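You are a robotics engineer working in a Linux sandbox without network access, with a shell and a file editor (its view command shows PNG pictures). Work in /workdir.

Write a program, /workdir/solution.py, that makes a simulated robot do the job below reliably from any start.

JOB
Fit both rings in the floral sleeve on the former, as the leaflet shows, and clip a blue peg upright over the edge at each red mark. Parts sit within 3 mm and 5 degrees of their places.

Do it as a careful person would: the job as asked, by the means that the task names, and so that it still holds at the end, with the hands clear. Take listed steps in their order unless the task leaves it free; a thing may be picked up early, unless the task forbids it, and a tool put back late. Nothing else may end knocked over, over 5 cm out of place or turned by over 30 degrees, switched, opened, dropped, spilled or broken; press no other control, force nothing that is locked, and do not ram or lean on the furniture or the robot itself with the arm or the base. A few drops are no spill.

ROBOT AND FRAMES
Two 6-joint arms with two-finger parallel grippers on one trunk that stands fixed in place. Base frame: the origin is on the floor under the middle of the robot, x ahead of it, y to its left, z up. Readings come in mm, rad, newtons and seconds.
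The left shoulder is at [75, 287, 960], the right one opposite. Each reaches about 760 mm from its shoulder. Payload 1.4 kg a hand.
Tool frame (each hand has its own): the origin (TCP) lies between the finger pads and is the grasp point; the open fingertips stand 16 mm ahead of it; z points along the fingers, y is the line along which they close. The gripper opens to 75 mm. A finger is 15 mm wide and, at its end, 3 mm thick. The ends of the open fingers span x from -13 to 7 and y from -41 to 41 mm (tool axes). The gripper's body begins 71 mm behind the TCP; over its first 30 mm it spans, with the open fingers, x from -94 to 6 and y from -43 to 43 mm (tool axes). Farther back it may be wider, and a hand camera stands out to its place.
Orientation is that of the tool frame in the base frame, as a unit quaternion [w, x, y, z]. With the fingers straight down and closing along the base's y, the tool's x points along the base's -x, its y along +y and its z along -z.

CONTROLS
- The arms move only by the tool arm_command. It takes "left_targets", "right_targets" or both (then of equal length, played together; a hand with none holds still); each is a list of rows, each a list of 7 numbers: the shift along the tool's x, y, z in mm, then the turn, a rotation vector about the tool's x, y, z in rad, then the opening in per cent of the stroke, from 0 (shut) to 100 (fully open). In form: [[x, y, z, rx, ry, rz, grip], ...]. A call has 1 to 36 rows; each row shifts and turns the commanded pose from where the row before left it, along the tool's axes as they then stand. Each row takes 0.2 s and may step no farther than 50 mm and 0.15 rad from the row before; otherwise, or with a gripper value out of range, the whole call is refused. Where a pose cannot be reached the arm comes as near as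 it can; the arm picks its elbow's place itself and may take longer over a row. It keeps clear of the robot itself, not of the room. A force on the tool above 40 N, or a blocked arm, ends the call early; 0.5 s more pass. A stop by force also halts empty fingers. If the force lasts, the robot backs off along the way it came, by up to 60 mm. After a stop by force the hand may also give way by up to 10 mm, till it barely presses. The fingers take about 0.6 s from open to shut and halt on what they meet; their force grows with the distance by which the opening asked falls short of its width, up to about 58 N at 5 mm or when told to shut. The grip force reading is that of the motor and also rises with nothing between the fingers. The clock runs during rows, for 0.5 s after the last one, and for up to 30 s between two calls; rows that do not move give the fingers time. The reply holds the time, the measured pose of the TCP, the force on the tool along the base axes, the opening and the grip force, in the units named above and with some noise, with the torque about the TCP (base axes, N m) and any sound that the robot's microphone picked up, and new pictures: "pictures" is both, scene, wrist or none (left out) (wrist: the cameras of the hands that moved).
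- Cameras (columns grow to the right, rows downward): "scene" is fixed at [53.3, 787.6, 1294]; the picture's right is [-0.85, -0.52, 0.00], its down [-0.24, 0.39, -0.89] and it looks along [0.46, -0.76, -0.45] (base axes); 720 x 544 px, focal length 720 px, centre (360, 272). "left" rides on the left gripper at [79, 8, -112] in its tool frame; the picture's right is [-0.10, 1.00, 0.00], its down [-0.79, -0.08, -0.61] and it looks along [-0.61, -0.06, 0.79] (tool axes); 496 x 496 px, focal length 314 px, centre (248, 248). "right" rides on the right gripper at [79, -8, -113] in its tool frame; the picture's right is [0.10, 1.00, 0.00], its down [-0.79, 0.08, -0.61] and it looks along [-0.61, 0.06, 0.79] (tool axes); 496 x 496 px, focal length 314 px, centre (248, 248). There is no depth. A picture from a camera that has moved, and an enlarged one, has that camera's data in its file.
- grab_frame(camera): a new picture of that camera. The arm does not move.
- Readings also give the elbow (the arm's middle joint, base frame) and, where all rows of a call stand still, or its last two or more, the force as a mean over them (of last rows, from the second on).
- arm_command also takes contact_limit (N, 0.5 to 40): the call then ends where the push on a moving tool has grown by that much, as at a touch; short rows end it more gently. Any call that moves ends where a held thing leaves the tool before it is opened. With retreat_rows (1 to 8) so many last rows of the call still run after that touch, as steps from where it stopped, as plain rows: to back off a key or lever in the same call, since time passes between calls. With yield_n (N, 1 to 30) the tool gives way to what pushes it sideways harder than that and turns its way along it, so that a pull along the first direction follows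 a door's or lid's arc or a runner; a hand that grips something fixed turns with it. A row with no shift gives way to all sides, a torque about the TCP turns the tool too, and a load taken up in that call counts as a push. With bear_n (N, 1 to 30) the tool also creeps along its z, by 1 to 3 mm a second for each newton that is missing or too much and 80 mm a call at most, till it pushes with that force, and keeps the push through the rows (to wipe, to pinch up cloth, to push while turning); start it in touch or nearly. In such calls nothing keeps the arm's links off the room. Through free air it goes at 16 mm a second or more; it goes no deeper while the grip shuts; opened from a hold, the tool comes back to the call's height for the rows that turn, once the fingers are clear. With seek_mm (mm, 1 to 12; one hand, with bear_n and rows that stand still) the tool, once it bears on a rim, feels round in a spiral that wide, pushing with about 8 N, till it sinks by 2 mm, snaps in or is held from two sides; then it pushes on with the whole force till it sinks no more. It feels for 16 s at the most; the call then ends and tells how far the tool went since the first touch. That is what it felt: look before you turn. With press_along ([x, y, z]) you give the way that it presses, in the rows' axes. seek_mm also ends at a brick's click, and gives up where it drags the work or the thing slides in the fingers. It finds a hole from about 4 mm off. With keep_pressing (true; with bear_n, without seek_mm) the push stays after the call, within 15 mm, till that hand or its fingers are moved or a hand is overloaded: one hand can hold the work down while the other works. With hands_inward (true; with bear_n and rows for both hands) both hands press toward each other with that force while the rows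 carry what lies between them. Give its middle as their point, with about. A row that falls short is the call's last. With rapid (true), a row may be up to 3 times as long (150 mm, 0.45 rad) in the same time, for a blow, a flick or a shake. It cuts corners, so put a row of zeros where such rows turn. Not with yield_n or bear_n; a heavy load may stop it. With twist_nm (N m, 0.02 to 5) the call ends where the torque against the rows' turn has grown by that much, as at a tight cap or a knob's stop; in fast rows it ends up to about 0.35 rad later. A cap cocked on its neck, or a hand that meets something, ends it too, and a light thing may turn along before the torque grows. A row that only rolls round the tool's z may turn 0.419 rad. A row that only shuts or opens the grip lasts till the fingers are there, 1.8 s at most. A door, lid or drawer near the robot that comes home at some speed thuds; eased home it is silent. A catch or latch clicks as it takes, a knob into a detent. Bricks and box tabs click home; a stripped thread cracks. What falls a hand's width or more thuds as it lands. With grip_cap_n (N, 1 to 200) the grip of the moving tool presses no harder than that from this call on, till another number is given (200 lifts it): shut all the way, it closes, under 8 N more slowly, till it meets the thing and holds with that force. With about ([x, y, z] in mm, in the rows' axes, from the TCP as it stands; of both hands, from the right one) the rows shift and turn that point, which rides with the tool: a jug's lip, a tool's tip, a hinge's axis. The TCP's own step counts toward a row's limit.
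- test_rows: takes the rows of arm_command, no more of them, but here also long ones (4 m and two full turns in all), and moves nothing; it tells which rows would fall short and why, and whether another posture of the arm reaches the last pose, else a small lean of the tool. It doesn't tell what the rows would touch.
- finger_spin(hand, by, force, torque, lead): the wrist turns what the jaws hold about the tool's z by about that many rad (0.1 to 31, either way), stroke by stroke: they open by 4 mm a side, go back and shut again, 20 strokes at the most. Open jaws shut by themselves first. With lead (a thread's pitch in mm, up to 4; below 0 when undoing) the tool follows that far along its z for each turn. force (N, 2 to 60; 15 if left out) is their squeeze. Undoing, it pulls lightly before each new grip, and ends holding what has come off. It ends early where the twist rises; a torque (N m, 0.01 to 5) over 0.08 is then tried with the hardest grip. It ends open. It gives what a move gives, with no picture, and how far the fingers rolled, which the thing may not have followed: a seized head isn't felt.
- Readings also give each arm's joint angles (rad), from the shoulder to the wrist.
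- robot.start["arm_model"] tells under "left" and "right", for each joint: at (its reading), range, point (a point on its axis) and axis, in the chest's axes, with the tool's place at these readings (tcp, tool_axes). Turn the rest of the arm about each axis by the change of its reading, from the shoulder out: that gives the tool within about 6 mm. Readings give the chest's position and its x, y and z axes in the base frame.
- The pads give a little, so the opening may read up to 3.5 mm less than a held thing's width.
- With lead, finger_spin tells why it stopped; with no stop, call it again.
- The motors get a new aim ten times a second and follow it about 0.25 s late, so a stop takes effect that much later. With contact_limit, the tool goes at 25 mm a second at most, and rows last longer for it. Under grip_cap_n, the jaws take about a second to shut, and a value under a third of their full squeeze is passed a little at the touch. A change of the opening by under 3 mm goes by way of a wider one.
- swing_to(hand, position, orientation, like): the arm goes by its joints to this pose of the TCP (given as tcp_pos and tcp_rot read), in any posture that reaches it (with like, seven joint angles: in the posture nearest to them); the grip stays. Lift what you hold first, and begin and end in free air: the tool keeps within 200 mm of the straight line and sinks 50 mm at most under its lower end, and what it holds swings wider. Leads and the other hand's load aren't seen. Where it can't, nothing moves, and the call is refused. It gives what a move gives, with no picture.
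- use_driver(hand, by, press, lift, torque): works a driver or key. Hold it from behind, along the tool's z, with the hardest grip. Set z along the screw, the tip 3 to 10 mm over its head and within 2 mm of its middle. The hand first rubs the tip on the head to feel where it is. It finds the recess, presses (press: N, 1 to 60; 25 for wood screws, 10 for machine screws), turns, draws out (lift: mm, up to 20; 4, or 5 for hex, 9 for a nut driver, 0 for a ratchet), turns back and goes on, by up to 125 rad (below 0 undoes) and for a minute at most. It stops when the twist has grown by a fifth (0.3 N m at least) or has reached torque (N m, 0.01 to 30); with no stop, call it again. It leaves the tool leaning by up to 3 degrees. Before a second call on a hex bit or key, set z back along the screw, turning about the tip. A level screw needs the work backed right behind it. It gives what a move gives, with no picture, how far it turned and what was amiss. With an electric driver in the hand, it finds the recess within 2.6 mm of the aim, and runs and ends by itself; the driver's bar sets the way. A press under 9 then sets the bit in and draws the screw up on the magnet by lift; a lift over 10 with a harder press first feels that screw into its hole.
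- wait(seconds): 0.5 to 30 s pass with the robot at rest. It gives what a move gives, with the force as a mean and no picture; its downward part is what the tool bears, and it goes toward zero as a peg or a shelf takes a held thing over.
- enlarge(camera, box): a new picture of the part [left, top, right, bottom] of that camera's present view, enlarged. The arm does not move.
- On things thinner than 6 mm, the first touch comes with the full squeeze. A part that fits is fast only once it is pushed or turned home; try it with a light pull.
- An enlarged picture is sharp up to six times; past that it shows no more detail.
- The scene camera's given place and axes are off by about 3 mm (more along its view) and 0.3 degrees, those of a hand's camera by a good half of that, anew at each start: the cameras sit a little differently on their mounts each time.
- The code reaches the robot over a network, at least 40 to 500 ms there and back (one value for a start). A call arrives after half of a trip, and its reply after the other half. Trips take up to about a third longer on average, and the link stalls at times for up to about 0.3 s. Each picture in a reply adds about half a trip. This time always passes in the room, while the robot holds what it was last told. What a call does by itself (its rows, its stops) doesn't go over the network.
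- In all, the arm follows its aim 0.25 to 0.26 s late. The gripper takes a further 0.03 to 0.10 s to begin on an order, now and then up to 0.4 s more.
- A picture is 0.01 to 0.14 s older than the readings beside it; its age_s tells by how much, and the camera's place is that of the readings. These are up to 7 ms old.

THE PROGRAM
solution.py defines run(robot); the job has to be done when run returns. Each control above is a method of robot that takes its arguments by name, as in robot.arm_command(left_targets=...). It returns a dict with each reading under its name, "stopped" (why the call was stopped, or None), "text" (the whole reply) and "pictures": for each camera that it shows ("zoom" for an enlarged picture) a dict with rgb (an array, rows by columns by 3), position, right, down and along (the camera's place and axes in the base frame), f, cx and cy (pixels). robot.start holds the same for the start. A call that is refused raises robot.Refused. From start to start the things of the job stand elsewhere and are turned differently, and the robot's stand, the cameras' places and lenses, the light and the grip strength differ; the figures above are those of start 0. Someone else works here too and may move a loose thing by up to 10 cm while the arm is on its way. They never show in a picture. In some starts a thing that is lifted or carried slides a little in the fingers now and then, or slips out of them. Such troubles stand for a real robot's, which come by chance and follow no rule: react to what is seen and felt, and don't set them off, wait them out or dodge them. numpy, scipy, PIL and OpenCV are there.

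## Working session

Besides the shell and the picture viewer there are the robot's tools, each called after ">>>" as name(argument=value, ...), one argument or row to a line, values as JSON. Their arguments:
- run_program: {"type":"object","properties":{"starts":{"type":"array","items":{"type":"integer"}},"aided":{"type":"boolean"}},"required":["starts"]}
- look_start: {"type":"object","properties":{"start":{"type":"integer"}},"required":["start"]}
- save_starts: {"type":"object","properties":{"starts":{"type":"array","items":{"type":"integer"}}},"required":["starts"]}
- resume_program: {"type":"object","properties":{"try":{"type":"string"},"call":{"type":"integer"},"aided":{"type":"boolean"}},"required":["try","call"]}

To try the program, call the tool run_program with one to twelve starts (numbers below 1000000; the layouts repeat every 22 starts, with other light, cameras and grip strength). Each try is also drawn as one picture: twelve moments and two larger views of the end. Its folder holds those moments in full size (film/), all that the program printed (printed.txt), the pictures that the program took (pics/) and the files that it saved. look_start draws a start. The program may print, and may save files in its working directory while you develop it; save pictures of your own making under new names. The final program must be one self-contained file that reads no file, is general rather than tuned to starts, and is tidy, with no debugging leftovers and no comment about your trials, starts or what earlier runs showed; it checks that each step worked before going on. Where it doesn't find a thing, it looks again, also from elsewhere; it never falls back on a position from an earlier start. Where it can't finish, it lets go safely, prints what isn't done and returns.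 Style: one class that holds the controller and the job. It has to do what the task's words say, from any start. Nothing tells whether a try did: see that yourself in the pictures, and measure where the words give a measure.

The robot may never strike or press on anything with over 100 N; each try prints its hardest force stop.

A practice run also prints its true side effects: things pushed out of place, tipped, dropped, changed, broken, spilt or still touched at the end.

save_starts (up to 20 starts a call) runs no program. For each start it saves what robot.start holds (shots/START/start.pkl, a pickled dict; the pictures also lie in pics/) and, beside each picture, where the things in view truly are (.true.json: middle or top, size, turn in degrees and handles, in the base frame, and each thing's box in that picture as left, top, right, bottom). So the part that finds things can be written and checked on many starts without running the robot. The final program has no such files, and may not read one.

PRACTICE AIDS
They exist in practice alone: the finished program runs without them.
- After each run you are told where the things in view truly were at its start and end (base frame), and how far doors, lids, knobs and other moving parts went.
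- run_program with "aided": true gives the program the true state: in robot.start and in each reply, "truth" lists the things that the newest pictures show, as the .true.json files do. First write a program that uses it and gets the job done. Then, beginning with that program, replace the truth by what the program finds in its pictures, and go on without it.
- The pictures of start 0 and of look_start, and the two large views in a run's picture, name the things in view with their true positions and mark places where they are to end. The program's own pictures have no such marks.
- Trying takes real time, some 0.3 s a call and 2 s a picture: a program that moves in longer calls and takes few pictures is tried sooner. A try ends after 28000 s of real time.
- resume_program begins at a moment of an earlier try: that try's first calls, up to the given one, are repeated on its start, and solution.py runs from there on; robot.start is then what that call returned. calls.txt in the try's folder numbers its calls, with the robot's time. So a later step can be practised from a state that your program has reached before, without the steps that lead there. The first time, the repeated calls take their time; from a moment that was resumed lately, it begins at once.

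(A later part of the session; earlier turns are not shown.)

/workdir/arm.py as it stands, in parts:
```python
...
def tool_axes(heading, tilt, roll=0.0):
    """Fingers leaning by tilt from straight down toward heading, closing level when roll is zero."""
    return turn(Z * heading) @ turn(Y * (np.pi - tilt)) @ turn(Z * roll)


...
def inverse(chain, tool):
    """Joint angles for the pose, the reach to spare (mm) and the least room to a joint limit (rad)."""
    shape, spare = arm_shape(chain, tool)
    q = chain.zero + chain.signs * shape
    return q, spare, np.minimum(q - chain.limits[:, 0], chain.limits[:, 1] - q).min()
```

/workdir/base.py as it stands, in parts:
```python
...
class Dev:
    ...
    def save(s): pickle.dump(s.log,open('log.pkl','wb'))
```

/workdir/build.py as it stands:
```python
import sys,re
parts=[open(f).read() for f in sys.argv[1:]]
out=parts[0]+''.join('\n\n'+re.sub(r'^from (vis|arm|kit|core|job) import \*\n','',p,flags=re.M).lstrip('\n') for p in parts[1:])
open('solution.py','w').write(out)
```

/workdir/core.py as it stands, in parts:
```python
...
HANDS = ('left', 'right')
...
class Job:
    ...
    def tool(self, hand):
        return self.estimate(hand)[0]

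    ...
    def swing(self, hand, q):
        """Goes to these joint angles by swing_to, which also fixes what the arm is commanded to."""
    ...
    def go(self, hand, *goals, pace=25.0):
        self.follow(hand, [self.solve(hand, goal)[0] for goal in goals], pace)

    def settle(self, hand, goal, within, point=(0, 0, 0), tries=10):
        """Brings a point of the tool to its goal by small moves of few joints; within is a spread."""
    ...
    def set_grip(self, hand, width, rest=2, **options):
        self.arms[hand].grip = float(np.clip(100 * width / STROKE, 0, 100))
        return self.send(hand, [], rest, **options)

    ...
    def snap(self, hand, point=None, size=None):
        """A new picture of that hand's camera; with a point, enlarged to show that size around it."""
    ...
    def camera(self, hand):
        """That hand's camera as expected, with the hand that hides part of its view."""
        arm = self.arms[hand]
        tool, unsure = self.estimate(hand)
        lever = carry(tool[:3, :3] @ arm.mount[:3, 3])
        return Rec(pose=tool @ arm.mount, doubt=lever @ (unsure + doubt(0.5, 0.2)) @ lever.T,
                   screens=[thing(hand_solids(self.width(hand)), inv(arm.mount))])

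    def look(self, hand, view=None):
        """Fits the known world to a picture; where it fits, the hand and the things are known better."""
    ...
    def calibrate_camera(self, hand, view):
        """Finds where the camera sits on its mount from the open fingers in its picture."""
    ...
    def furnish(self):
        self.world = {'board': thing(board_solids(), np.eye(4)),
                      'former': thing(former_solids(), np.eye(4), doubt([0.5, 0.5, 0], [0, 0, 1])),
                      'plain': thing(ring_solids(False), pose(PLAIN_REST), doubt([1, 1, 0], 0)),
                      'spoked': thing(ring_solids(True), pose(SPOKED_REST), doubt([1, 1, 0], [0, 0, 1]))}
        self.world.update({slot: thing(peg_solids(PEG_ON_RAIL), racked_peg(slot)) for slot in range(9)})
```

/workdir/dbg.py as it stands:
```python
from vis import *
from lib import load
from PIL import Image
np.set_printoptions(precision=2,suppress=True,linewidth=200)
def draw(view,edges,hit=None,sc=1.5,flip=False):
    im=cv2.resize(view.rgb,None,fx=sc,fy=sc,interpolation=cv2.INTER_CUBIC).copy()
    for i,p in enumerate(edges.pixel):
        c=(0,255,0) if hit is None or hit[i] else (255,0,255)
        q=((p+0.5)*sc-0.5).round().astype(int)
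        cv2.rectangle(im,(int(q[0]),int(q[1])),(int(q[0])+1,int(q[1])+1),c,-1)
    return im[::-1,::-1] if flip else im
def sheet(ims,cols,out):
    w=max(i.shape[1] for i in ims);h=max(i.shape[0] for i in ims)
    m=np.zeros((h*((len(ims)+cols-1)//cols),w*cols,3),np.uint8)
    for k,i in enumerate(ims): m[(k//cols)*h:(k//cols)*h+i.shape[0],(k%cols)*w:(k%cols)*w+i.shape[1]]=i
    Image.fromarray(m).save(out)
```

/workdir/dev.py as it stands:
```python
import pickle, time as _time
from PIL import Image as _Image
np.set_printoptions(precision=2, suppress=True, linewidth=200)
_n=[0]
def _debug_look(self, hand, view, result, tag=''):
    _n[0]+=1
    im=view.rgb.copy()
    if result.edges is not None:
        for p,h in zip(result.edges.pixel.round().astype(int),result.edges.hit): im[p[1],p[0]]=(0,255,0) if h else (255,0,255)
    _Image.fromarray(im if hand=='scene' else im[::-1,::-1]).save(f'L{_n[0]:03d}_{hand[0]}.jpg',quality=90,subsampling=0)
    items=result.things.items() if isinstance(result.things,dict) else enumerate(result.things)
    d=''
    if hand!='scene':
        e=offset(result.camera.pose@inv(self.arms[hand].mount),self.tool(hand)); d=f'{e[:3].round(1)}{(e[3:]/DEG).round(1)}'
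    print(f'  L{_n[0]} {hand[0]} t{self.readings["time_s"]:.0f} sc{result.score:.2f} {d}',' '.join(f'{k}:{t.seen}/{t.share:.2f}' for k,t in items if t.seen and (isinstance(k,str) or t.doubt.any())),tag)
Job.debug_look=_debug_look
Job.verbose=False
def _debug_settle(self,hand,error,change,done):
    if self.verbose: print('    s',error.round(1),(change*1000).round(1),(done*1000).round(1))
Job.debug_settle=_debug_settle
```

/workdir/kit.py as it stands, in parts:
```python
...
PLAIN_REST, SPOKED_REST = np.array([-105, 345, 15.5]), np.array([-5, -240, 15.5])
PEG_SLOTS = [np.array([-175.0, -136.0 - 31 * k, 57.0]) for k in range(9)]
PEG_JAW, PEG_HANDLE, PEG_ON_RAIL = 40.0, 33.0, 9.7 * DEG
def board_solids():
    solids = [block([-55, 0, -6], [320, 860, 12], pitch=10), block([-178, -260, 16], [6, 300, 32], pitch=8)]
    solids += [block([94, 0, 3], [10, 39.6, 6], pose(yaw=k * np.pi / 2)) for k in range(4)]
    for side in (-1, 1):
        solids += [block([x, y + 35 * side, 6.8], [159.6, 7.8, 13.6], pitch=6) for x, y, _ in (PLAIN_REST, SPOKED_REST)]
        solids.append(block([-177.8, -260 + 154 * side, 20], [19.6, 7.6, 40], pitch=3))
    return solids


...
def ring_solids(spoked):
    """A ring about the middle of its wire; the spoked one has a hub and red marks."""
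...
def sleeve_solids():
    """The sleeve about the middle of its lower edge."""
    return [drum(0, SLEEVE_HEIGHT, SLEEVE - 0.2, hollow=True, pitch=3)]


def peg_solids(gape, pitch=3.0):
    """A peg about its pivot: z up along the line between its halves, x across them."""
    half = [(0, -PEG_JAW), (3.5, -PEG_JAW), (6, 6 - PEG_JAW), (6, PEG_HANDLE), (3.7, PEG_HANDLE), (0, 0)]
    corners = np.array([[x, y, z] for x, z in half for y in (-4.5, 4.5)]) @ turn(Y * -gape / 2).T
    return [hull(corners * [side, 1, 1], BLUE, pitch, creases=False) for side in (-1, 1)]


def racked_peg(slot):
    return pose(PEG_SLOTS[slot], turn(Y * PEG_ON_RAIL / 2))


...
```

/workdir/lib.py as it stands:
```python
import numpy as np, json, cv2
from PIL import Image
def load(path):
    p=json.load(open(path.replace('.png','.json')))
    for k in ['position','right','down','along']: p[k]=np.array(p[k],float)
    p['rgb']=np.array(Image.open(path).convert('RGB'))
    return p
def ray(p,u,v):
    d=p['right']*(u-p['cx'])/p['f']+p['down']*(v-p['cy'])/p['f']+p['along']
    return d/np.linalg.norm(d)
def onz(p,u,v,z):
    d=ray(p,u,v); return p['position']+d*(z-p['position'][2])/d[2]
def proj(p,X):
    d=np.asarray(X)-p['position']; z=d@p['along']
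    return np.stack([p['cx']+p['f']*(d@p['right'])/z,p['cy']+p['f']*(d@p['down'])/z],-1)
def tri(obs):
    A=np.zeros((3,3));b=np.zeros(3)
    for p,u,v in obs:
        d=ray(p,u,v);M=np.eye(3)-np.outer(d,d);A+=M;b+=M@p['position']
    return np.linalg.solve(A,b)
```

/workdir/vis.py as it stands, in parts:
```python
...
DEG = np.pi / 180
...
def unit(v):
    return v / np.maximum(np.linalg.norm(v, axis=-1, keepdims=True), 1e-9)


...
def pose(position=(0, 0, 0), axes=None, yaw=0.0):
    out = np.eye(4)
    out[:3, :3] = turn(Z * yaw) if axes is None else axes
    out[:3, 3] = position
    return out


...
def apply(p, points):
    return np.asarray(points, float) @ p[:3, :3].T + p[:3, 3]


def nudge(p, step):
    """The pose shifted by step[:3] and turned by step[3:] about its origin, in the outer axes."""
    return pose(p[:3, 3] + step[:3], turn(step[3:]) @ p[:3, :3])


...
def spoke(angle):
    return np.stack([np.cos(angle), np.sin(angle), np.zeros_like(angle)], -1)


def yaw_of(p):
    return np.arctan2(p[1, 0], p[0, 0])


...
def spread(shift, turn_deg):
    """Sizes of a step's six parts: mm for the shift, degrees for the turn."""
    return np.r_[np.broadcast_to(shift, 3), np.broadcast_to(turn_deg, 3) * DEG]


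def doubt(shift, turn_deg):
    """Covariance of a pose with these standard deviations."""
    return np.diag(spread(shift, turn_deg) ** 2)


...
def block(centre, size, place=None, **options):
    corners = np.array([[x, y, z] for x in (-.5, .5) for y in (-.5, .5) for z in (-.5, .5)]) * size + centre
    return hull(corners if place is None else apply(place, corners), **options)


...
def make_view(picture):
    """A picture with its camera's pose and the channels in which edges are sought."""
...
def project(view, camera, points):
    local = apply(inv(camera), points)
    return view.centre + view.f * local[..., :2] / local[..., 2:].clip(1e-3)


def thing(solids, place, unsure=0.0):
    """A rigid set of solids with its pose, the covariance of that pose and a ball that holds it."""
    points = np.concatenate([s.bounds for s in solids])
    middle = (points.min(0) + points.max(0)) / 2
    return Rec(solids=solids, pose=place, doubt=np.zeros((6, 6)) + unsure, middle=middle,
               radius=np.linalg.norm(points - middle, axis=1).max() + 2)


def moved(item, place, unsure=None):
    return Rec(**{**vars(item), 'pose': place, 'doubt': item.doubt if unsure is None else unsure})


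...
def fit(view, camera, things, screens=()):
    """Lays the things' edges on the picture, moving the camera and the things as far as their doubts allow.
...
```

View /workdir/m0.png

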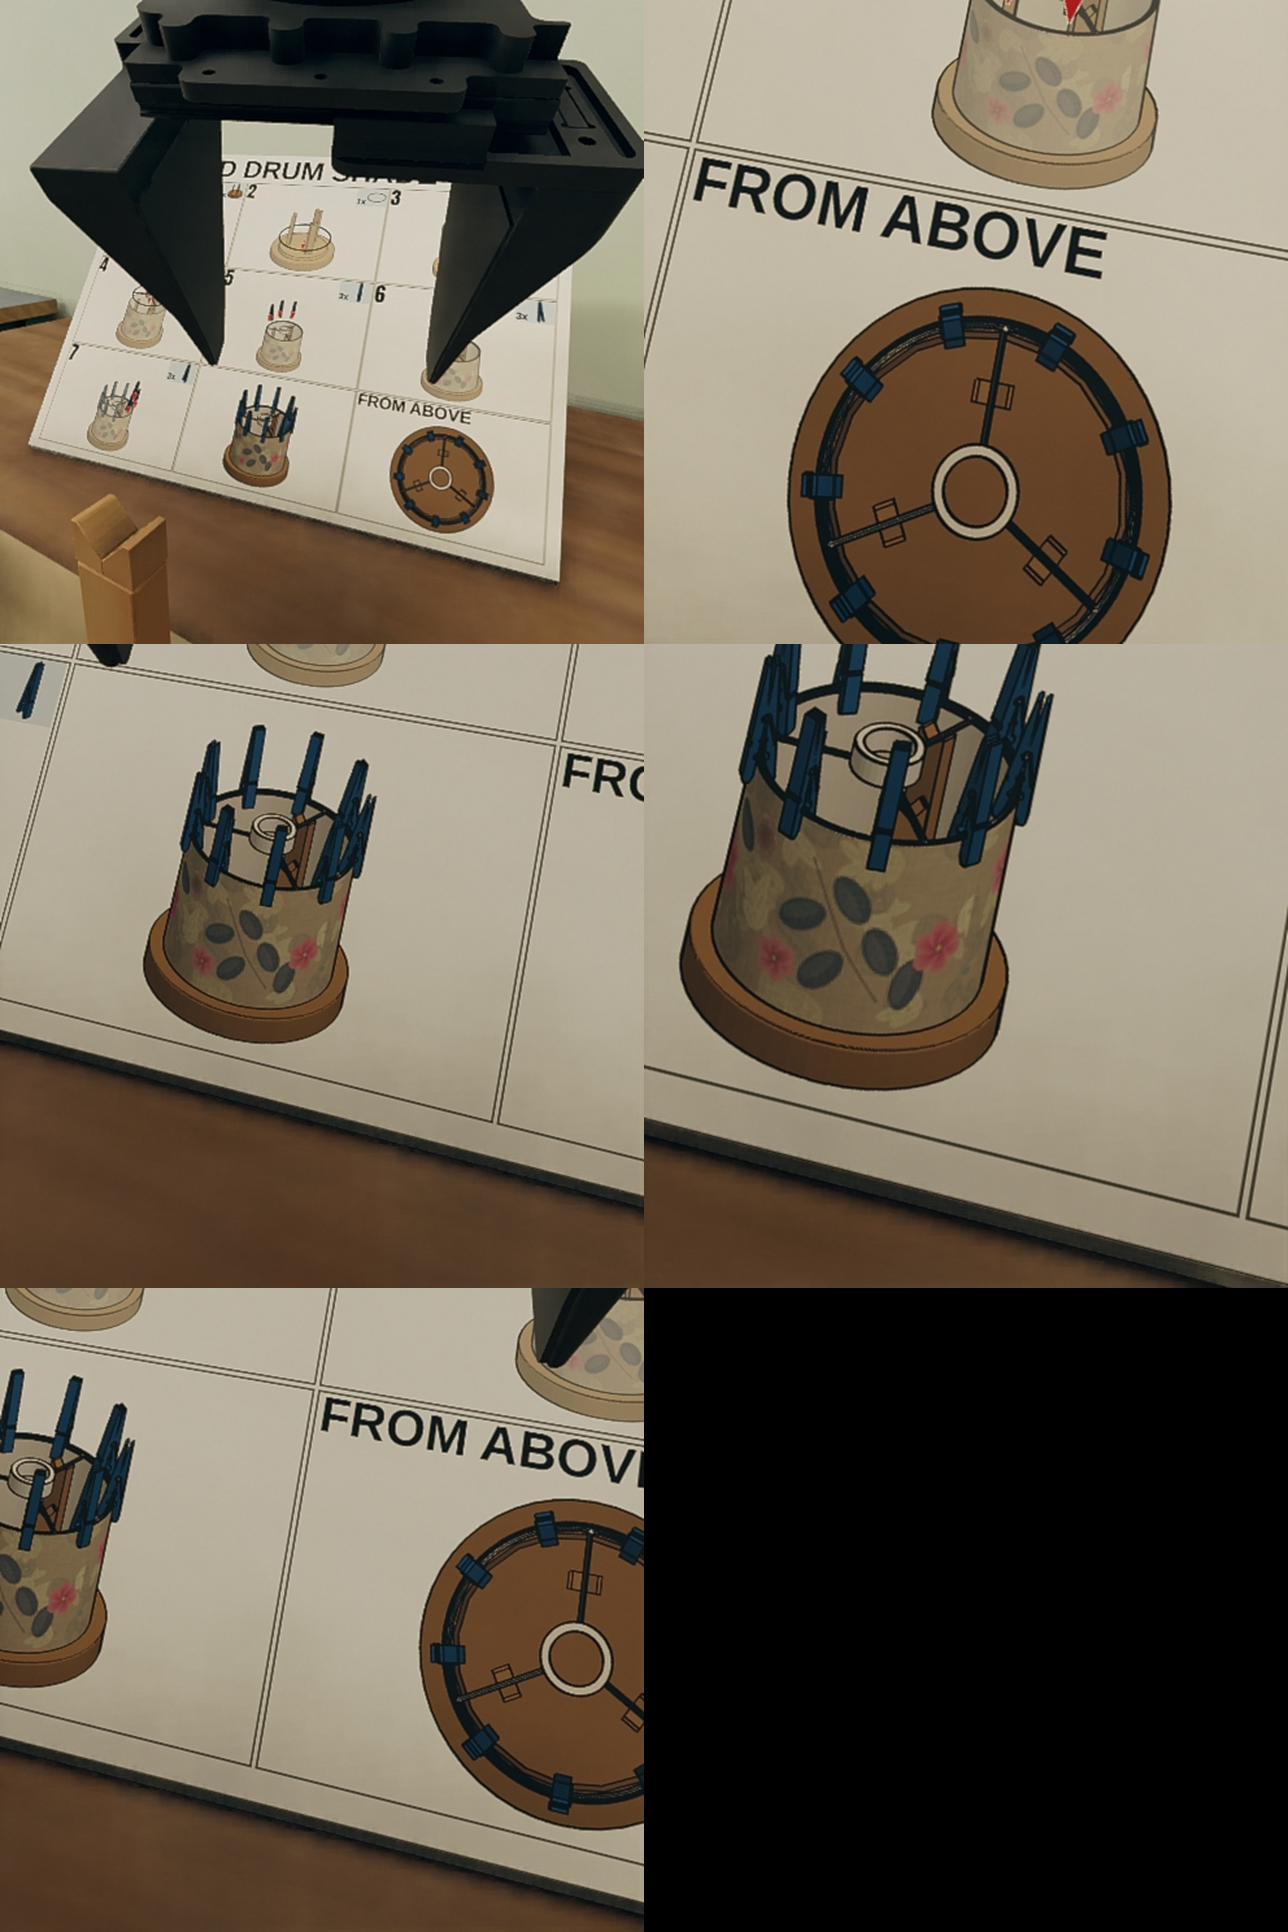

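```bash
cd /workdir && cat > leaf.py <<'E'
from dbg import *
from lib import ray
p=load('runs/009_start3/pics/014_zoom.png')
def R(x,y): return ray(p,496-x/1.3,496-(y-644)/1.3)
top=np.cross(R(72,665),R(556,745)); bot=np.cross(R(0,1000),R(494,1120))
left=np.cross(R(72,665),R(0,915)); right=np.cross(R(556,745),R(494,1120))
u=unit(np.cross(top,bot)); v=unit(np.cross(left,right)); print(u,v,u@v)
if u[1]>0: u=-u
if v[2]>0: v=-v
v=unit(v-u*(u@v))
n=np.cross(u,v); c=R(265,890)*300
def rect(q,out):
    s=np.linspace(-62,62,1240); U,V=np.meshgrid(s*0.8,s); U,V=np.meshgrid(s[140:1100],s)
    X=c+U[...,None]*u+V[...,None]*v
    z=X@q['along']; px=np.stack([q['cx']-.5+q['f']*(X@q['right'])/z,q['cy']-.5+q['f']*(X@q['down'])/z],-1).astype(np.float32)
    return cv2.remap(q['rgb'],px,None,cv2.INTER_CUBIC)
a=rect(p,0); b=rect(load('runs/009_start3/pics/015_zoom.png'),0)
m=b.sum(2)>0; a[m]=b[m]
a=np.clip(255*(a/200.)**0.7,0,255).astype(np.uint8)
Image.fromarray(a).save('m0.png')
E
python3 leaf.py
```

```text
[-0.16  0.99  0.01] [-0.53 -0.08 -0.84] -0.006573526883101813
```

View /workdir/m0.png

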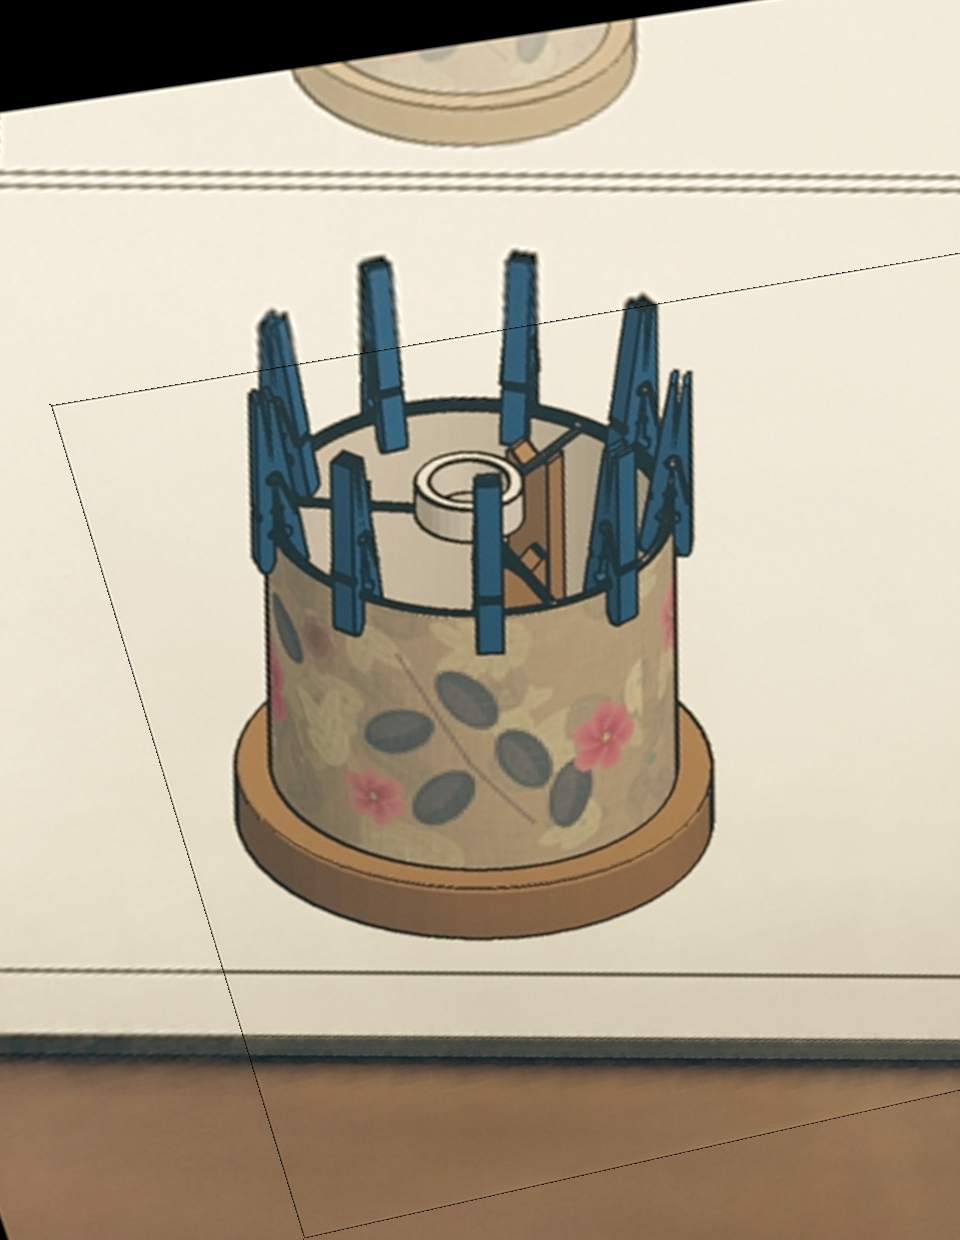

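```bash
cd /workdir && cat > pegm.py <<'E'
from dbg import *
from kit import *
D='runs/008_start3/pics/'
def world():
    return [thing(board_solids(), np.eye(4)),thing(ring_solids(True), pose(SPOKED_REST), doubt([.3,.3,0],[0,0,.3]))]+[thing(peg_solids(PEG_ON_RAIL), racked_peg(s)) for s in range(9)]
def rect(view,cam,y,out=None):
    xs=np.arange(-195,-155,1/14.); zs=np.arange(95,10,-1/14.)
    U,V=np.meshgrid(xs,zs); P=np.stack([U,0*U+y,V],-1)
    im=cv2.remap(view.rgb,project(view,cam,P).astype(np.float32),None,cv2.INTER_CUBIC)
    return im
def grid(im):
    im=np.clip(255*(im/220.)**0.7,0,255).astype(np.uint8)
    for x in range(-195,-155,5):
        im[::6,int((x+195)*14)]=(255,255,0); cv2.putText(im,str(x),(int((x+195)*14),12),0,0.4,(255,255,255))
    for z in range(90,10,-5):
        im[int((95-z)*14),::6]=(255,255,0); cv2.putText(im,str(z),(0,int((95-z)*14)),0,0.4,(255,255,255))
    return im
ims=[]
for full,zs,C in (('024_left',['025_zoom','026_zoom','027_zoom'],[[0.99,-0.08,-0.06,-160.8],[-0.07,-0.12,-0.99,54.5],[0.07,0.99,-0.13,133.61]]),('029_left',['030_zoom'],[[0.96,-0.03,0.27,-223.46],[0.27,-0.14,-0.95,48.89],[0.07,0.99,-0.13,129.94]])):
    C=np.array(C); c=pose(C[:,3],Rotation.from_matrix(C[:,:3]).as_matrix())
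    v=make_view(load(D+full+'.png'))
    r=fit(v,Rec(pose=c,doubt=doubt(2,0.6),screens=[]),world()); print(r.score,r.camera.pose[:3,3])
    im=None
    for z in zs:
        a=rect(make_view(load(D+z+'.png')),r.camera.pose,-131.5)
        if im is None: im=a
        else: m=a.sum(2)>0; im[m]=a[m]
    ims.append(grid(im))
    Image.fromarray(draw(v,r.edges,r.edges.hit,2.2,True)).save('m1.png')
sheet(ims,2,'m0.png')
E
python3 pegm.py
```

```text
0.5497728534898025 [-160.89   53.88  133.2 ]
0.4958830308948475 [-223.31   48.79  130.53]
```

View /workdir/m0.png

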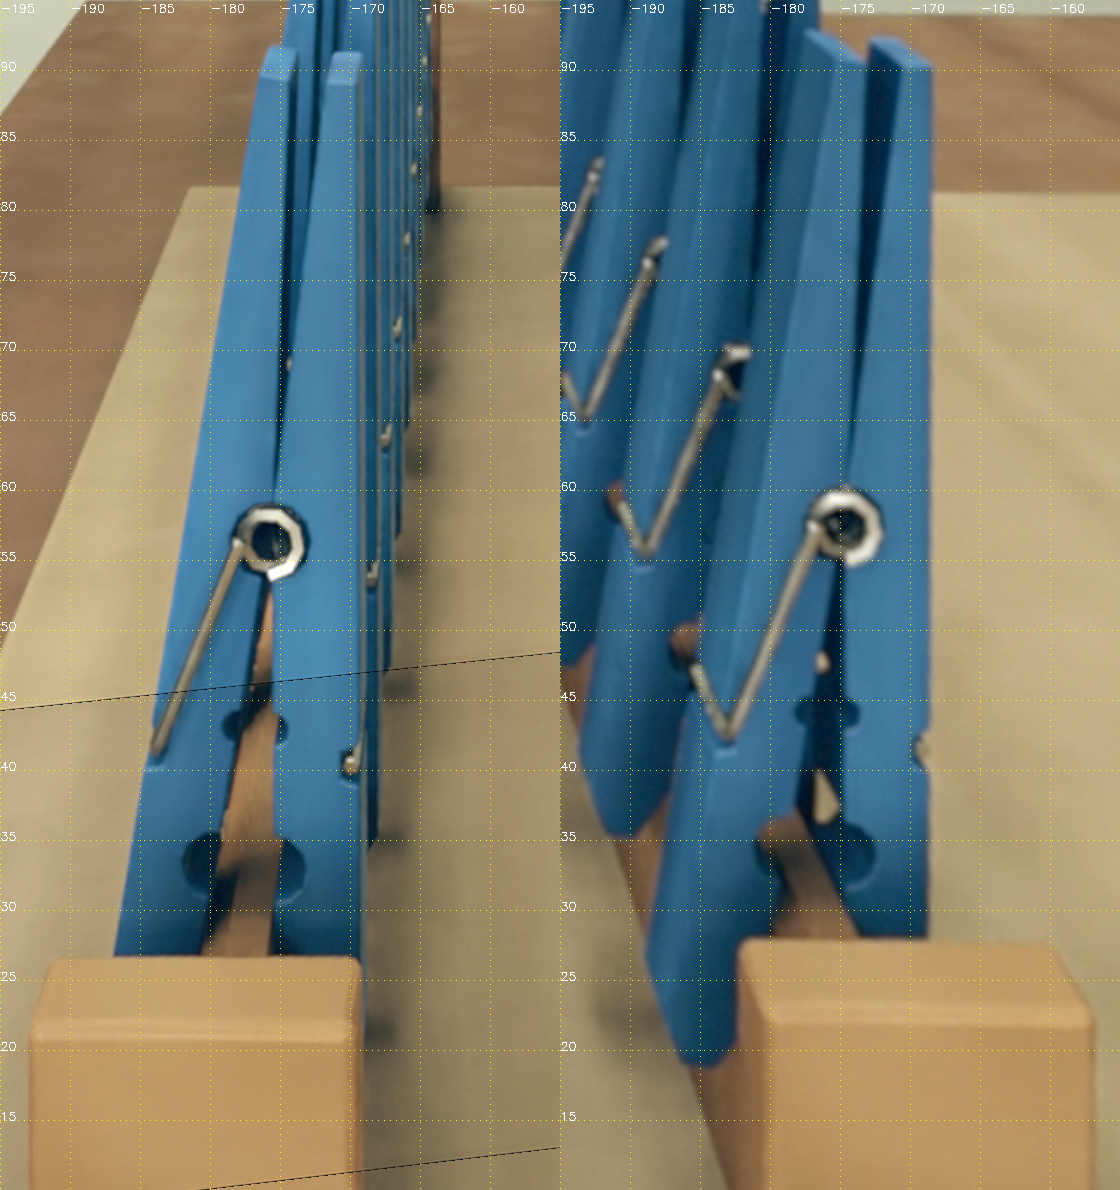

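View /workdir/m1.png

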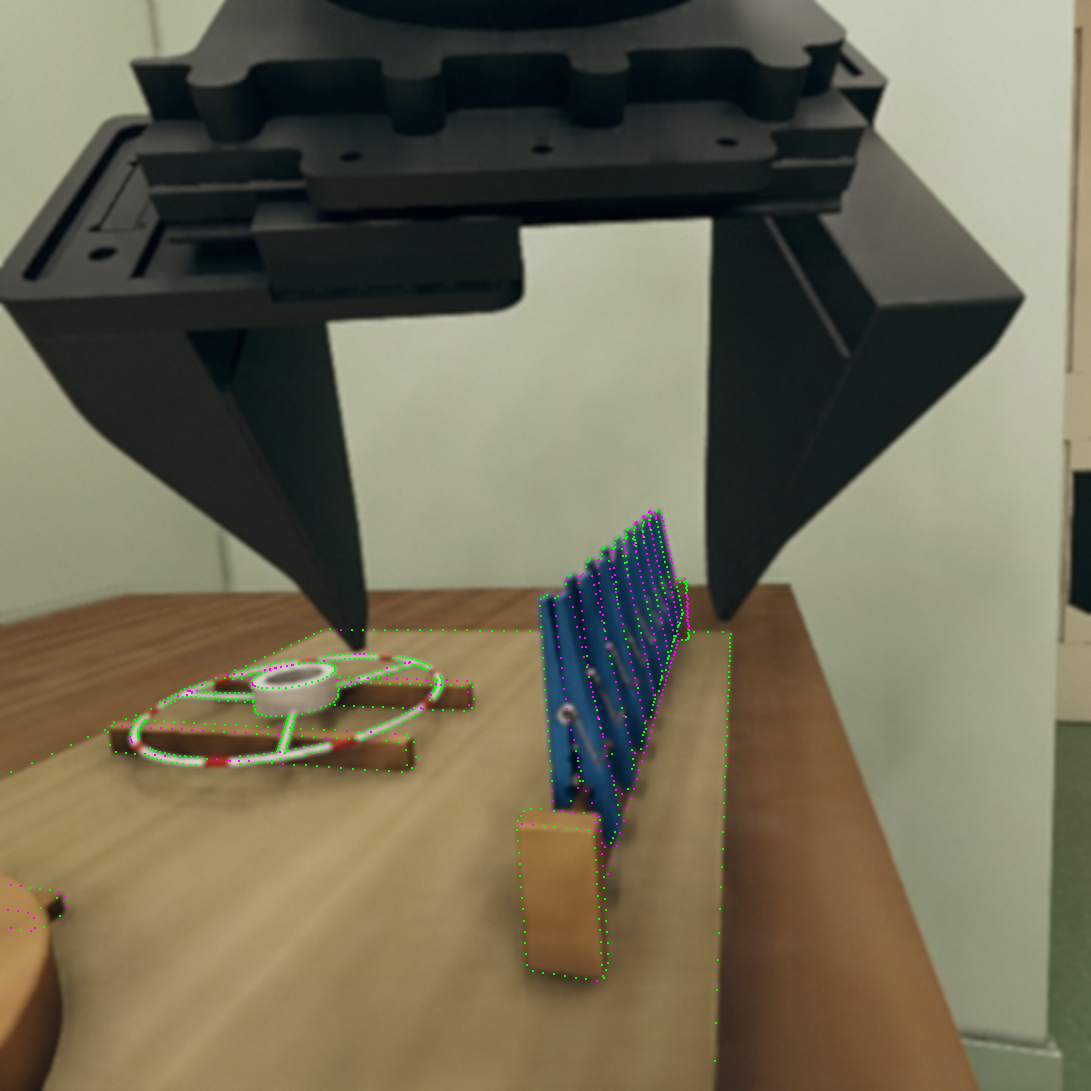

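```bash
cd /workdir && python3 - <<'E'
s=open('kit.py').read()
s=s.replace("block([-178, -260, 16], [6, 300, 32], pitch=8)","block([-177.3, -260, 16], [4.2, 300, 32], pitch=8)")
s=s.replace("half = [(0, -PEG_JAW), (3.5, -PEG_JAW), (6, 6 - PEG_JAW), (6, PEG_HANDLE), (3.7, PEG_HANDLE), (0, 0)]","half = [(0, -PEG_JAW), (3.5, -PEG_JAW), (6.2, 7 - PEG_JAW), (6.2, PEG_HANDLE), (4.0, PEG_HANDLE), (0, 0)]")
s=s.replace("np.array([-175.0, -136.0","np.array([-175.2, -136.0")
open('kit.py','w').write(s)
E
cat > exp4.py <<'E'
def run(robot):
    j=Job(robot)
    t={x['name']:x for x in robot.start['truth']}
    j.board=pose(np.array(t['spoked ring']['centre'])*[1,1,0]+[5,240,752]); j.furnish()
    j.world['sleeve']=thing(sleeve_solids(),pose([0,190,0]),doubt([1,1,0],0))
    P=lambda p,hd,ti,ro=0: pose(p,tool_axes(hd*DEG,ti*DEG,ro*DEG))
    for h,y in(('left',330),('right',-300)): j.swing(h,inverse(j.arms[h].chain,pose([330,y,1020],tool_axes(0,15*DEG)))[0])
    for h in HANDS:
        v=j.snap(h); j.calibrate_camera(h,v); j.look(h,v)
    j.go('right',P([-130,-130,230],40,25)); j.look('right')
    h='left'; a=j.arms[h]
    j.go(h,P([-170,70,200],-22,35)); j.look(h)
    j.set_grip(h,0)
    def tip(az,r,z,ti=55):
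        return pose(r*spoke(az*DEG)+Z*z,tool_axes((az-180)*DEG,ti*DEG))@pose([-4.5,0,-15.5])
    def yaw(turned):
        f=j.world['former']; j.world['former']=moved(f,nudge(f.pose,np.r_[0,0,0,0,0,turned/2*DEG]),doubt([0.7,0.7,0],[0,0,abs(turned)/3+1]))
        j.look('right'); f=j.world['former']; print('former',f.pose[:3,3],yaw_of(f.pose)/DEG)
    def state(tag):
        p=apply(j.tool(h),[4.5,0,15.5]); print(tag,'az %.1f r %.1f z %.1f'%(np.arctan2(p[1],p[0])/DEG%360,np.hypot(*p[:2]),p[2]),j.readings[h+'_contact_force'])
    j.go(h,tip(175,110,60)); j.look(h)
    for depth,r in ((8,82),(16,82),(30,82)):
        j.go(h,tip(175,r,30)); j.look(h); j.settle(h,tip(175,r,26),spread(1,2),tries=3); state('over')
        j.go(h,tip(175,r,20-depth),pace=5); state('down')
        j.go(h,*[tip(az,r,20-depth) for az in range(170,150,-5)],pace=5); state('mid')
        j.go(h,*[tip(az,r,20-depth) for az in range(150,130,-5)],pace=5); state('end')
        j.go(h,tip(135,r+3,35),tip(155,110,50),pace=10); yaw(-40)
    for depth in (10,20):
        j.go(h,tip(160,100,16,45)); j.look(h); state('beside')
        j.go(h,tip(160,88-depth,12,45),pace=5); state('in')
        j.go(h,*[tip(az,88-depth,12,45) for az in range(155,115,-5)],pace=5); state('end')
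        j.go(h,tip(120,100,14,45),tip(140,110,40,45),pace=10); yaw(-40)
E
python3 build.py vis.py arm.py kit.py core.py dev.py exp4.py
```

```text
(no output)
```

>>> run_program(
  starts=[2],
  aided=true,
)

```text
start 2: the program ran to its end; ended at 104 s after 49 calls; force stops 0; side effects: none; picture: runs/010_start2/film.png
truly, at the start (base frame, mm): plain ring middle [529.0, 335.0, 767.0], turned -90.0 degrees; floral sleeve middle [634.0, 180.0, 807.0], turned -90.0 degrees; spoked ring middle [629.0, -250.0, 773.0], turned -90.0 degrees; blue peg middle [462.0, -146.0, 806.0], turned 0.0 degrees; blue peg middle [462.0, -177.0, 806.0], turned 0.0 degrees; blue peg middle [462.0, -208.0, 806.0], turned 0.0 degrees; blue peg middle [462.0, -239.0, 806.0], turned 0.0 degrees; blue peg middle [462.0, -270.0, 806.0], turned 0.0 degrees; blue peg middle [462.0, -301.0, 806.0], turned 0.0 degrees; blue peg middle [462.0, -332.0, 806.0], turned 0.0 degrees; blue peg middle [462.0, -363.0, 806.0], turned 0.0 degrees; blue peg middle [462.0, -394.0, 806.0], turned 0.0 degrees; blue peg lever middle [454.0, -394.0, 803.0], turned to 9.7 degrees (shut 0.0, open 15.0); blue peg lever middle [454.0, -363.0, 803.0], turned to 9.7 degrees (shut 0.0, open 15.0); blue peg lever middle [454.0, -332.0, 803.0], turned to 9.7 degrees (shut 0.0, open 15.0); blue peg lever middle [454.0, -146.0, 803.0], turned to 9.7 degrees (shut 0.0, open 15.0)
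truly, at the end (base frame, mm): plain ring middle [529.0, 335.0, 767.0], turned -90.0 degrees; floral sleeve middle [647.0, 196.0, 807.0], turned -93.0 degrees; spoked ring middle [629.0, -250.0, 773.0], turned -90.0 degrees; blue peg middle [462.0, -146.0, 807.0], turned 0.0 degrees; blue peg middle [462.0, -177.0, 807.0], turned 0.0 degrees; blue peg middle [462.0, -208.0, 807.0], turned 0.0 degrees; blue peg middle [462.0, -239.0, 807.0], turned 0.0 degrees; blue peg middle [462.0, -270.0, 807.0], turned 0.0 degrees; blue peg middle [462.0, -301.0, 807.0], turned 0.0 degrees; blue peg middle [462.0, -332.0, 807.0], turned 0.0 degrees; blue peg middle [462.0, -363.0, 807.0], turned 0.0 degrees; blue peg middle [462.0, -394.0, 807.0], turned 0.0 degrees; pegging board middle [579.0, -10.0, 766.0], turned -90.0 degrees; shade former middle [635.0, -10.0, 820.0], turned -90.0 degrees; blue peg lever middle [455.0, -146.0, 804.0], turned to 9.3 degrees (shut 0.0, open 15.0); blue peg lever middle [455.0, -177.0, 804.0], turned to 9.3 degrees (shut 0.0, open 15.0)
truly, parts that move: blue peg lever turns from 0 (shut) to 15 (open) degrees: 9.7 at the start, 9.7 to 9.7 on the way, 9.7 at the end; blue peg lever turns from 0 (shut) to 15 (open) degrees: 9.7 at the start, 9.7 to 9.7 on the way, 9.7 at the end; blue peg lever turns from 0 (shut) to 15 (open) degrees: 9.7 at the start, 9.7 to 9.7 on the way, 9.7 at the end; blue peg lever turns from 0 (shut) to 15 (open) degrees: 9.7 at the start, 9.5 to 9.7 on the way, 9.5 at the end; blue peg lever turns from 0 (shut) to 15 (open) degrees: 9.7 at the start, 9.7 to 9.7 on the way, 9.7 at the end; blue peg lever turns from 0 (shut) to 15 (open) degrees: 9.7 at the start, 9.7 to 9.7 on the way, 9.7 at the end; blue peg lever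 turns from 0 (shut) to 15 (open) degrees: 9.7 at the start, 9.7 to 9.7 on the way, 9.7 at the end; blue peg lever turns from 0 (shut) to 15 (open) degrees: 9.7 at the start, 9.5 to 9.7 on the way, 9.5 at the end
oard:357/0.90 former:703/0.99 plain:288/0.99 spoked:190/0.99 sleeve:188/0.90 
  L4 l t17 sc0.76 [ 9.1  8.6 -1.2][1.6 0.3 0. ] board:370/0.95 former:635/0.94 spoked:377/0.99 sleeve:163/0.95 
  L5 l t23 sc0.71 [ 0.4 -0.7 -1.1][ 0.3 -0.4  0. ] board:166/0.92 former:437/0.88 spoked:170/0.93 sleeve:100/1.00 
  L6 l t26 sc0.66 [-1.3 -1.5 -0.1][-0.1  0.  -0.2] board:134/0.84 former:367/0.83 spoked:100/0.96 sleeve:61/1.00 
over az 174.2 r 82.5 z 24.9 [-0.7, -0.1, -1.0]
down az 178.7 r 76.9 z 23.1 [-0.6, -0.5, 3.6]
mid az 156.2 r 73.1 z 23.7 [0.3, -1.1, 0.8]
end az 135.1 r 72.9 z 23.0 [-0.9, -0.4, 2.0]
  L7 r t40 sc0.81 [-0.1 -0.3 -0.2][ 0.  -0.1  0.1] board:177/0.99 former:703/0.99 spoked:185/0.99 sleeve:98/0.94 
former [ 0.94  0.28 -0.  ] 0.5434348673213574
  L8 l t44 sc0.66 [0.1 0.2 0. ][-0. -0. -0.] board:135/0.86 former:368/0.81 spoked:100/0.94 sleeve:60/1.00 
over az 175.1 r 82.3 z 26.5 [-1.6, 1.2, -0.1]
down az 178.7 r 70.9 z 22.5 [-0.4, 1.7, 3.6]
mid az 163.6 r 70.4 z 23.3 [-1.8, -0.9, 2.4]
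end az 136.2 r 69.9 z 22.4 [-3.0, 1.5, 3.4]
  L9 r t57 sc0.81 [-0.2 -0.1  0. ][ 0.  -0.   0.1] board:176/0.99 former:705/0.99 spoked:184/0.99 sleeve:99/0.92 
former [ 1.23  0.34 -0.  ] 0.4506535893107652
  L10 l t60 sc0.67 [ 0.  -0.  -0.1][-0.  0. -0.] board:135/0.88 former:369/0.84 spoked:100/0.92 sleeve:60/1.00 
over az 175.4 r 82.4 z 25.1 [-1.1, 0.9, 0.3]
down az 185.8 r 68.2 z 21.3 [-4.6, 1.1, 7.3]
mid az 175.0 r 69.6 z 21.9 [-7.8, 0.5, 6.9]
end az 162.8 r 70.2 z 21.6 [-9.2, 1.3, 9.2]
  L11 r t75 sc0.82 [-0.3 -0.1 -0. ][0.  0.1 0.1] board:175/0.99 former:707/0.99 spoked:184/0.99 sleeve:99/0.95 
former [1.2  0.67 0.  ] 0.26265879296948647
  L12 l t78 sc0.70 [0.4 0.2 0.2][-0.  -0.1  0.1] board:176/0.93 former:279/0.83 spoked:264/0.97 sleeve:47/1.00 
beside az 159.9 r 98.3 z 16.4 [-2.0, 1.3, -0.1]
in az 160.3 r 92.7 z 14.9 [-9.4, 4.0, 8.0]
end az 153.2 r 91.2 z 15.6 [-10.1, -0.1, 5.1]
  L13 r t89 sc0.75 [-0.3  0.4 -0.3][-0.   0.   0.1] board:216/0.93 former:706/0.99 plain:72/0.92 spoked:184/0.99 sleeve:95/0.42 
former [1.28 0.48 0.  ] 0.2735787270290913
  L14 l t92 sc0.67 [-0.1  0.1 -0.3][-0.   0.1  0. ] board:176/0.94 former:277/0.84 spoked:263/0.97 sleeve:47/0.45 
beside az 160.0 r 97.7 z 15.6 [-1.3, 1.4, 0.4]
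in az 160.2 r 93.2 z 14.2 [-12.8, 5.1, 10.3]
end az 155.8 r 92.0 z 14.1 [-11.8, 1.4, 6.5]
  L15 r t103 sc0.75 [-0.3  0.4 -0.3][-0.  0.  0.] board:217/0.91 former:707/0.98 plain:75/0.89 spoked:184/0.99 sleeve:96/0.40 
former [1.33 0.63 0.  ] 0.038316223754839424
```

```bash
cd /workdir && cat > exp4.py <<'E'
def run(robot):
    j=Job(robot)
    t={x['name']:x for x in robot.start['truth']}
    j.board=pose(np.array(t['spoked ring']['centre'])*[1,1,0]+[5,240,752]); j.furnish()
    j.world['sleeve']=thing(sleeve_solids(),pose([0,190,0]),doubt([1,1,0],0))
    P=lambda p,hd,ti,ro=0: pose(p,tool_axes(hd*DEG,ti*DEG,ro*DEG))
    for h,y in(('left',330),('right',-300)): j.swing(h,inverse(j.arms[h].chain,pose([330,y,1020],tool_axes(0,15*DEG)))[0])
    for h in HANDS:
        v=j.snap(h); j.calibrate_camera(h,v); j.look(h,v)
    j.go('left',P([-160,150,260],-40,25)); j.look('left')
    h='right'; a=j.arms[h]
    j.go(h,P([-100,-120,230],40,25)); j.look(h)
    def yaw(turned):
        f=j.world['former']; j.world['former']=moved(f,nudge(f.pose,np.r_[0,0,0,0,0,turned/2*DEG]),doubt([0.7,0.7,0],[0,0,abs(turned)/3+1]))
        j.look('left'); f=j.world['former']; print('former',f.pose[:3,3],yaw_of(f.pose)/DEG)
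    def state(tag):
        p=j.tool(h); r=robot.wait(seconds=0.5); print(tag,p[:3,3],'hd %.1f'%(np.arctan2(p[1,2],p[0,2])/DEG),r[h+'_contact_force'],r[h+'_ft_torque'],r[h+'_grip_width'])
    def post(az,z): return P(42*spoke(az*DEG)+Z*z,az-180,30)
    j.set_grip(h,40); j.go(h,post(240,170)); j.look(h); j.settle(h,post(240,160),spread(1,2),tries=3)
    j.go(h,post(240,118),pace=10); j.settle(h,post(240,118),spread(1,2),tries=3); state('free')
    j.set_grip(h,0,rest=5); state('held')
    for az in range(235,205,-5):
        j.go(h,post(az,118),pace=5); state(az); 
    yaw(-30)
    for z in (124,130,136,142,148):
        j.go(h,post(210,z),pace=5); state(z)
    j.go(h,post(210,118),pace=5); j.set_grip(h,40,rest=4); state('open'); j.go(h,post(210,190)); yaw(0)
    j.go(h,P([-130,-260,200],60,20))
    for k in range(4):
        for _ in range(5): robot.wait(seconds=30)
        r=robot.grab_frame(camera='scene'); print(r['time_s'],[(x['centre'],) for x in r['truth'] if x['name']=='blue peg'][:3],[x for x in r['truth'] if x['name']=='blue peg lever'][:1])
E
python3 build.py vis.py arm.py kit.py core.py dev.py exp4.py
```

```text
(no output)
```

>>> run_program(
  starts=[4],
  aided=true,
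)

```text
start 4: the program crashed; ended at 30 s after 13 calls; force stops 0; side effects: none; picture: runs/011_start4/film.png
truly, at the start (base frame, mm): plain ring middle [529.0, 285.0, 767.0], turned -90.0 degrees; floral sleeve middle [634.0, 130.0, 807.0], turned -90.0 degrees; spoked ring middle [629.0, -300.0, 773.0], turned -90.0 degrees; blue peg middle [462.0, -196.0, 806.0], turned 0.0 degrees; blue peg middle [462.0, -227.0, 806.0], turned 0.0 degrees; blue peg middle [462.0, -258.0, 806.0], turned 0.0 degrees; blue peg middle [462.0, -289.0, 806.0], turned 0.0 degrees; blue peg middle [462.0, -382.0, 806.0], turned 0.0 degrees; blue peg middle [462.0, -413.0, 806.0], turned 0.0 degrees; blue peg middle [462.0, -444.0, 806.0], turned 0.0 degrees; blue peg lever middle [454.0, -444.0, 803.0], turned to 9.7 degrees (shut 0.0, open 15.0); blue peg lever middle [454.0, -413.0, 803.0], turned to 9.7 degrees (shut 0.0, open 15.0); blue peg lever middle [454.0, -382.0, 803.0], turned to 9.7 degrees (shut 0.0, open 15.0); blue peg lever middle [454.0, -351.0, 803.0], turned to 9.7 degrees (shut 0.0, open 15.0); blue peg lever middle [454.0, -196.0, 803.0], turned to 9.7 degrees (shut 0.0, open 15.0); blue peg lever middle [454.0, -320.0, 803.0], turned to 9.7 degrees (shut 0.0, open 15.0)
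truly, at the end (base frame, mm): plain ring middle [529.0, 285.0, 767.0], turned -90.0 degrees; floral sleeve middle [634.0, 130.0, 807.0], turned -90.0 degrees; spoked ring middle [629.0, -300.0, 773.0], turned -90.0 degrees; blue peg middle [462.0, -196.0, 806.0], turned 0.0 degrees; blue peg middle [462.0, -227.0, 806.0], turned 0.0 degrees; blue peg middle [462.0, -258.0, 806.0], turned 0.0 degrees; blue peg middle [462.0, -289.0, 806.0], turned 0.0 degrees; blue peg middle [462.0, -320.0, 806.0], turned 0.0 degrees; blue peg middle [462.0, -351.0, 806.0], turned 0.0 degrees; blue peg middle [462.0, -382.0, 806.0], turned 0.0 degrees; shade former middle [634.0, -60.0, 820.0], turned -90.0 degrees; pegging board middle [579.0, -60.0, 766.0], turned -90.0 degrees; blue peg lever middle [454.0, -196.0, 803.0], turned to 9.7 degrees (shut 0.0, open 15.0); blue peg lever middle [454.0, -227.0, 803.0], turned to 9.7 degrees (shut 0.0, open 15.0); blue peg lever middle [454.0, -258.0, 803.0], turned to 9.7 degrees (shut 0.0, open 15.0); blue peg lever middle [454.0, -289.0, 803.0], turned to 9.7 degrees (shut 0.0, open 15.0)
truly, parts that move: blue peg lever turns from 0 (shut) to 15 (open) degrees: 9.7 at the start, 9.7 to 9.7 on the way, 9.7 at the end; blue peg lever turns from 0 (shut) to 15 (open) degrees: 9.7 at the start, 9.7 to 9.7 on the way, 9.7 at the end; blue peg lever turns from 0 (shut) to 15 (open) degrees: 9.7 at the start, 9.7 to 9.7 on the way, 9.7 at the end; blue peg lever turns from 0 (shut) to 15 (open) degrees: 9.7 at the start, 9.7 to 9.7 on the way, 9.7 at the end; blue peg lever turns from 0 (shut) to 15 (open) degrees: 9.7 at the start, 9.7 to 9.7 on the way, 9.7 at the end; blue peg lever turns from 0 (shut) to 15 (open) degrees: 9.7 at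 the start, 9.7 to 9.7 on the way, 9.7 at the end; blue peg lever turns from 0 (shut) to 15 (open) degrees: 9.7 at the start, 9.7 to 9.7 on the way, 9.7 at the end; blue peg lever turns from 0 (shut) to 15 (open) degrees: 9.7 at the start, 9.7 to 9.7 on the way, 9.7 at the end
mount left [  79.63    8.45 -112.17] [  78.99    6.91 -112.08] 0.7749243753200985
  L1 l t4 sc0.79 [-0.7 -1.9 -0.8][-1.2  0.6  0.6] board:330/0.98 former:475/0.97 plain:288/1.00 sleeve:206/0.95 
mount right [  78.68   -6.49 -110.5 ] [  80.3    -7.34 -111.69] 0.8276720005157587
  L2 r t4 sc0.66 [0.5 1.4 6.8][ 1.2 -0.9  3. ] board:610/0.92 former:275/0.97 spoked:373/0.99 sleeve:164/0.99 
  L3 l t13 sc0.66 [-0.8  5.4 -3.8][ 0.5 -0.   0.1] board:438/0.86 former:705/0.98 spoked:267/0.99 sleeve:302/0.97 
  L4 r t19 sc0.67 [  1.4  -9.7 -10.2][-0.5 -0.  -0. ] board:274/0.78 former:690/0.91 plain:162/0.91 spoked:106/0.99 sleeve:184/0.83 
  L5 r t25 sc0.63 [4.7 1.1 3.9][-0.3  0.   0.1] board:225/0.70 former:596/0.88 plain:202/0.92 sleeve:228/0.87 
Traceback (most recent call last):
  File "solution.py", line 851, in run
    j.set_grip(h,40); j.go(h,post(240,170)); j.look(h); j.settle(h,post(240,160),spread(1,2),tries=3)
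                                                        ~~~~~~~~^^^^^^^^^^^^^^^^^^^^^^^^^^^^^^^^^^^^^
  File "solution.py", line 745, in settle
    done = self.follow(hand, [arm.q + change], pace=6.0)
  File "solution.py", line 721, in follow
    self.send(hand, aims, rest)
    ~~~~~~~~~^^^^^^^^^^^^^^^^^^
  File "solution.py", line 694, in send
    reply = self.note(self.robot.arm_command(**{hand + '_targets': part.tolist()}, **options))
                      ~~~~~~~~~~~~~~~~~~~~~~^^^^^^^^^^^^^^^^^^^^^^^^^^^^^^^^^^^^^^^^^^^^^^^^^
Refused: row 1 steps farther than a row can; nothing moved
```

```bash
cat /workdir/runs/011*/printed.txt | cut -c1-420
```

```text
mount left [  79.63    8.45 -112.17] [  78.99    6.91 -112.08] 0.7749243753200985
  L1 l t4 sc0.79 [-0.7 -1.9 -0.8][-1.2  0.6  0.6] board:330/0.98 former:475/0.97 plain:288/1.00 sleeve:206/0.95 
mount right [  78.68   -6.49 -110.5 ] [  80.3    -7.34 -111.69] 0.8276720005157587
  L2 r t4 sc0.66 [0.5 1.4 6.8][ 1.2 -0.9  3. ] board:610/0.92 former:275/0.97 spoked:373/0.99 sleeve:164/0.99 
  L3 l t13 sc0.66 [-0.8  5.4 -3.8][ 0.5 -0.   0.1] board:438/0.86 former:705/0.98 spoked:267/0.99 sleeve:302/0.97 
  L4 r t19 sc0.67 [  1.4  -9.7 -10.2][-0.5 -0.  -0. ] board:274/0.78 former:690/0.91 plain:162/0.91 spoked:106/0.99 sleeve:184/0.83 
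  L5 r t25 sc0.63 [4.7 1.1 3.9][-0.3  0.   0.1] board:225/0.70 former:596/0.88 plain:202/0.92 sleeve:228/0.87 
Traceback (most recent call last):
  File "solution.py", line 851, in run
    j.set_grip(h,40); j.go(h,post(240,170)); j.look(h); j.settle(h,post(240,160),spread(1,2),tries=3)
                                                        ~~~~~~~~^^^^^^^^^^^^^^^^^^^^^^^^^^^^^^^^^^^^^
  File "solution.py", line 745, in settle
    done = self.follow(hand, [arm.q + change], pace=6.0)
  File "solution.py", line 721, in follow
    self.send(hand, aims, rest)
    ~~~~~~~~~^^^^^^^^^^^^^^^^^^
  File "solution.py", line 694, in send
    reply = self.note(self.robot.arm_command(**{hand + '_targets': part.tolist()}, **options))
                      ~~~~~~~~~~~~~~~~~~~~~~^^^^^^^^^^^^^^^^^^^^^^^^^^^^^^^^^^^^^^^^^^^^^^^^^
Refused: row 1 steps farther than a row can; nothing moved
```

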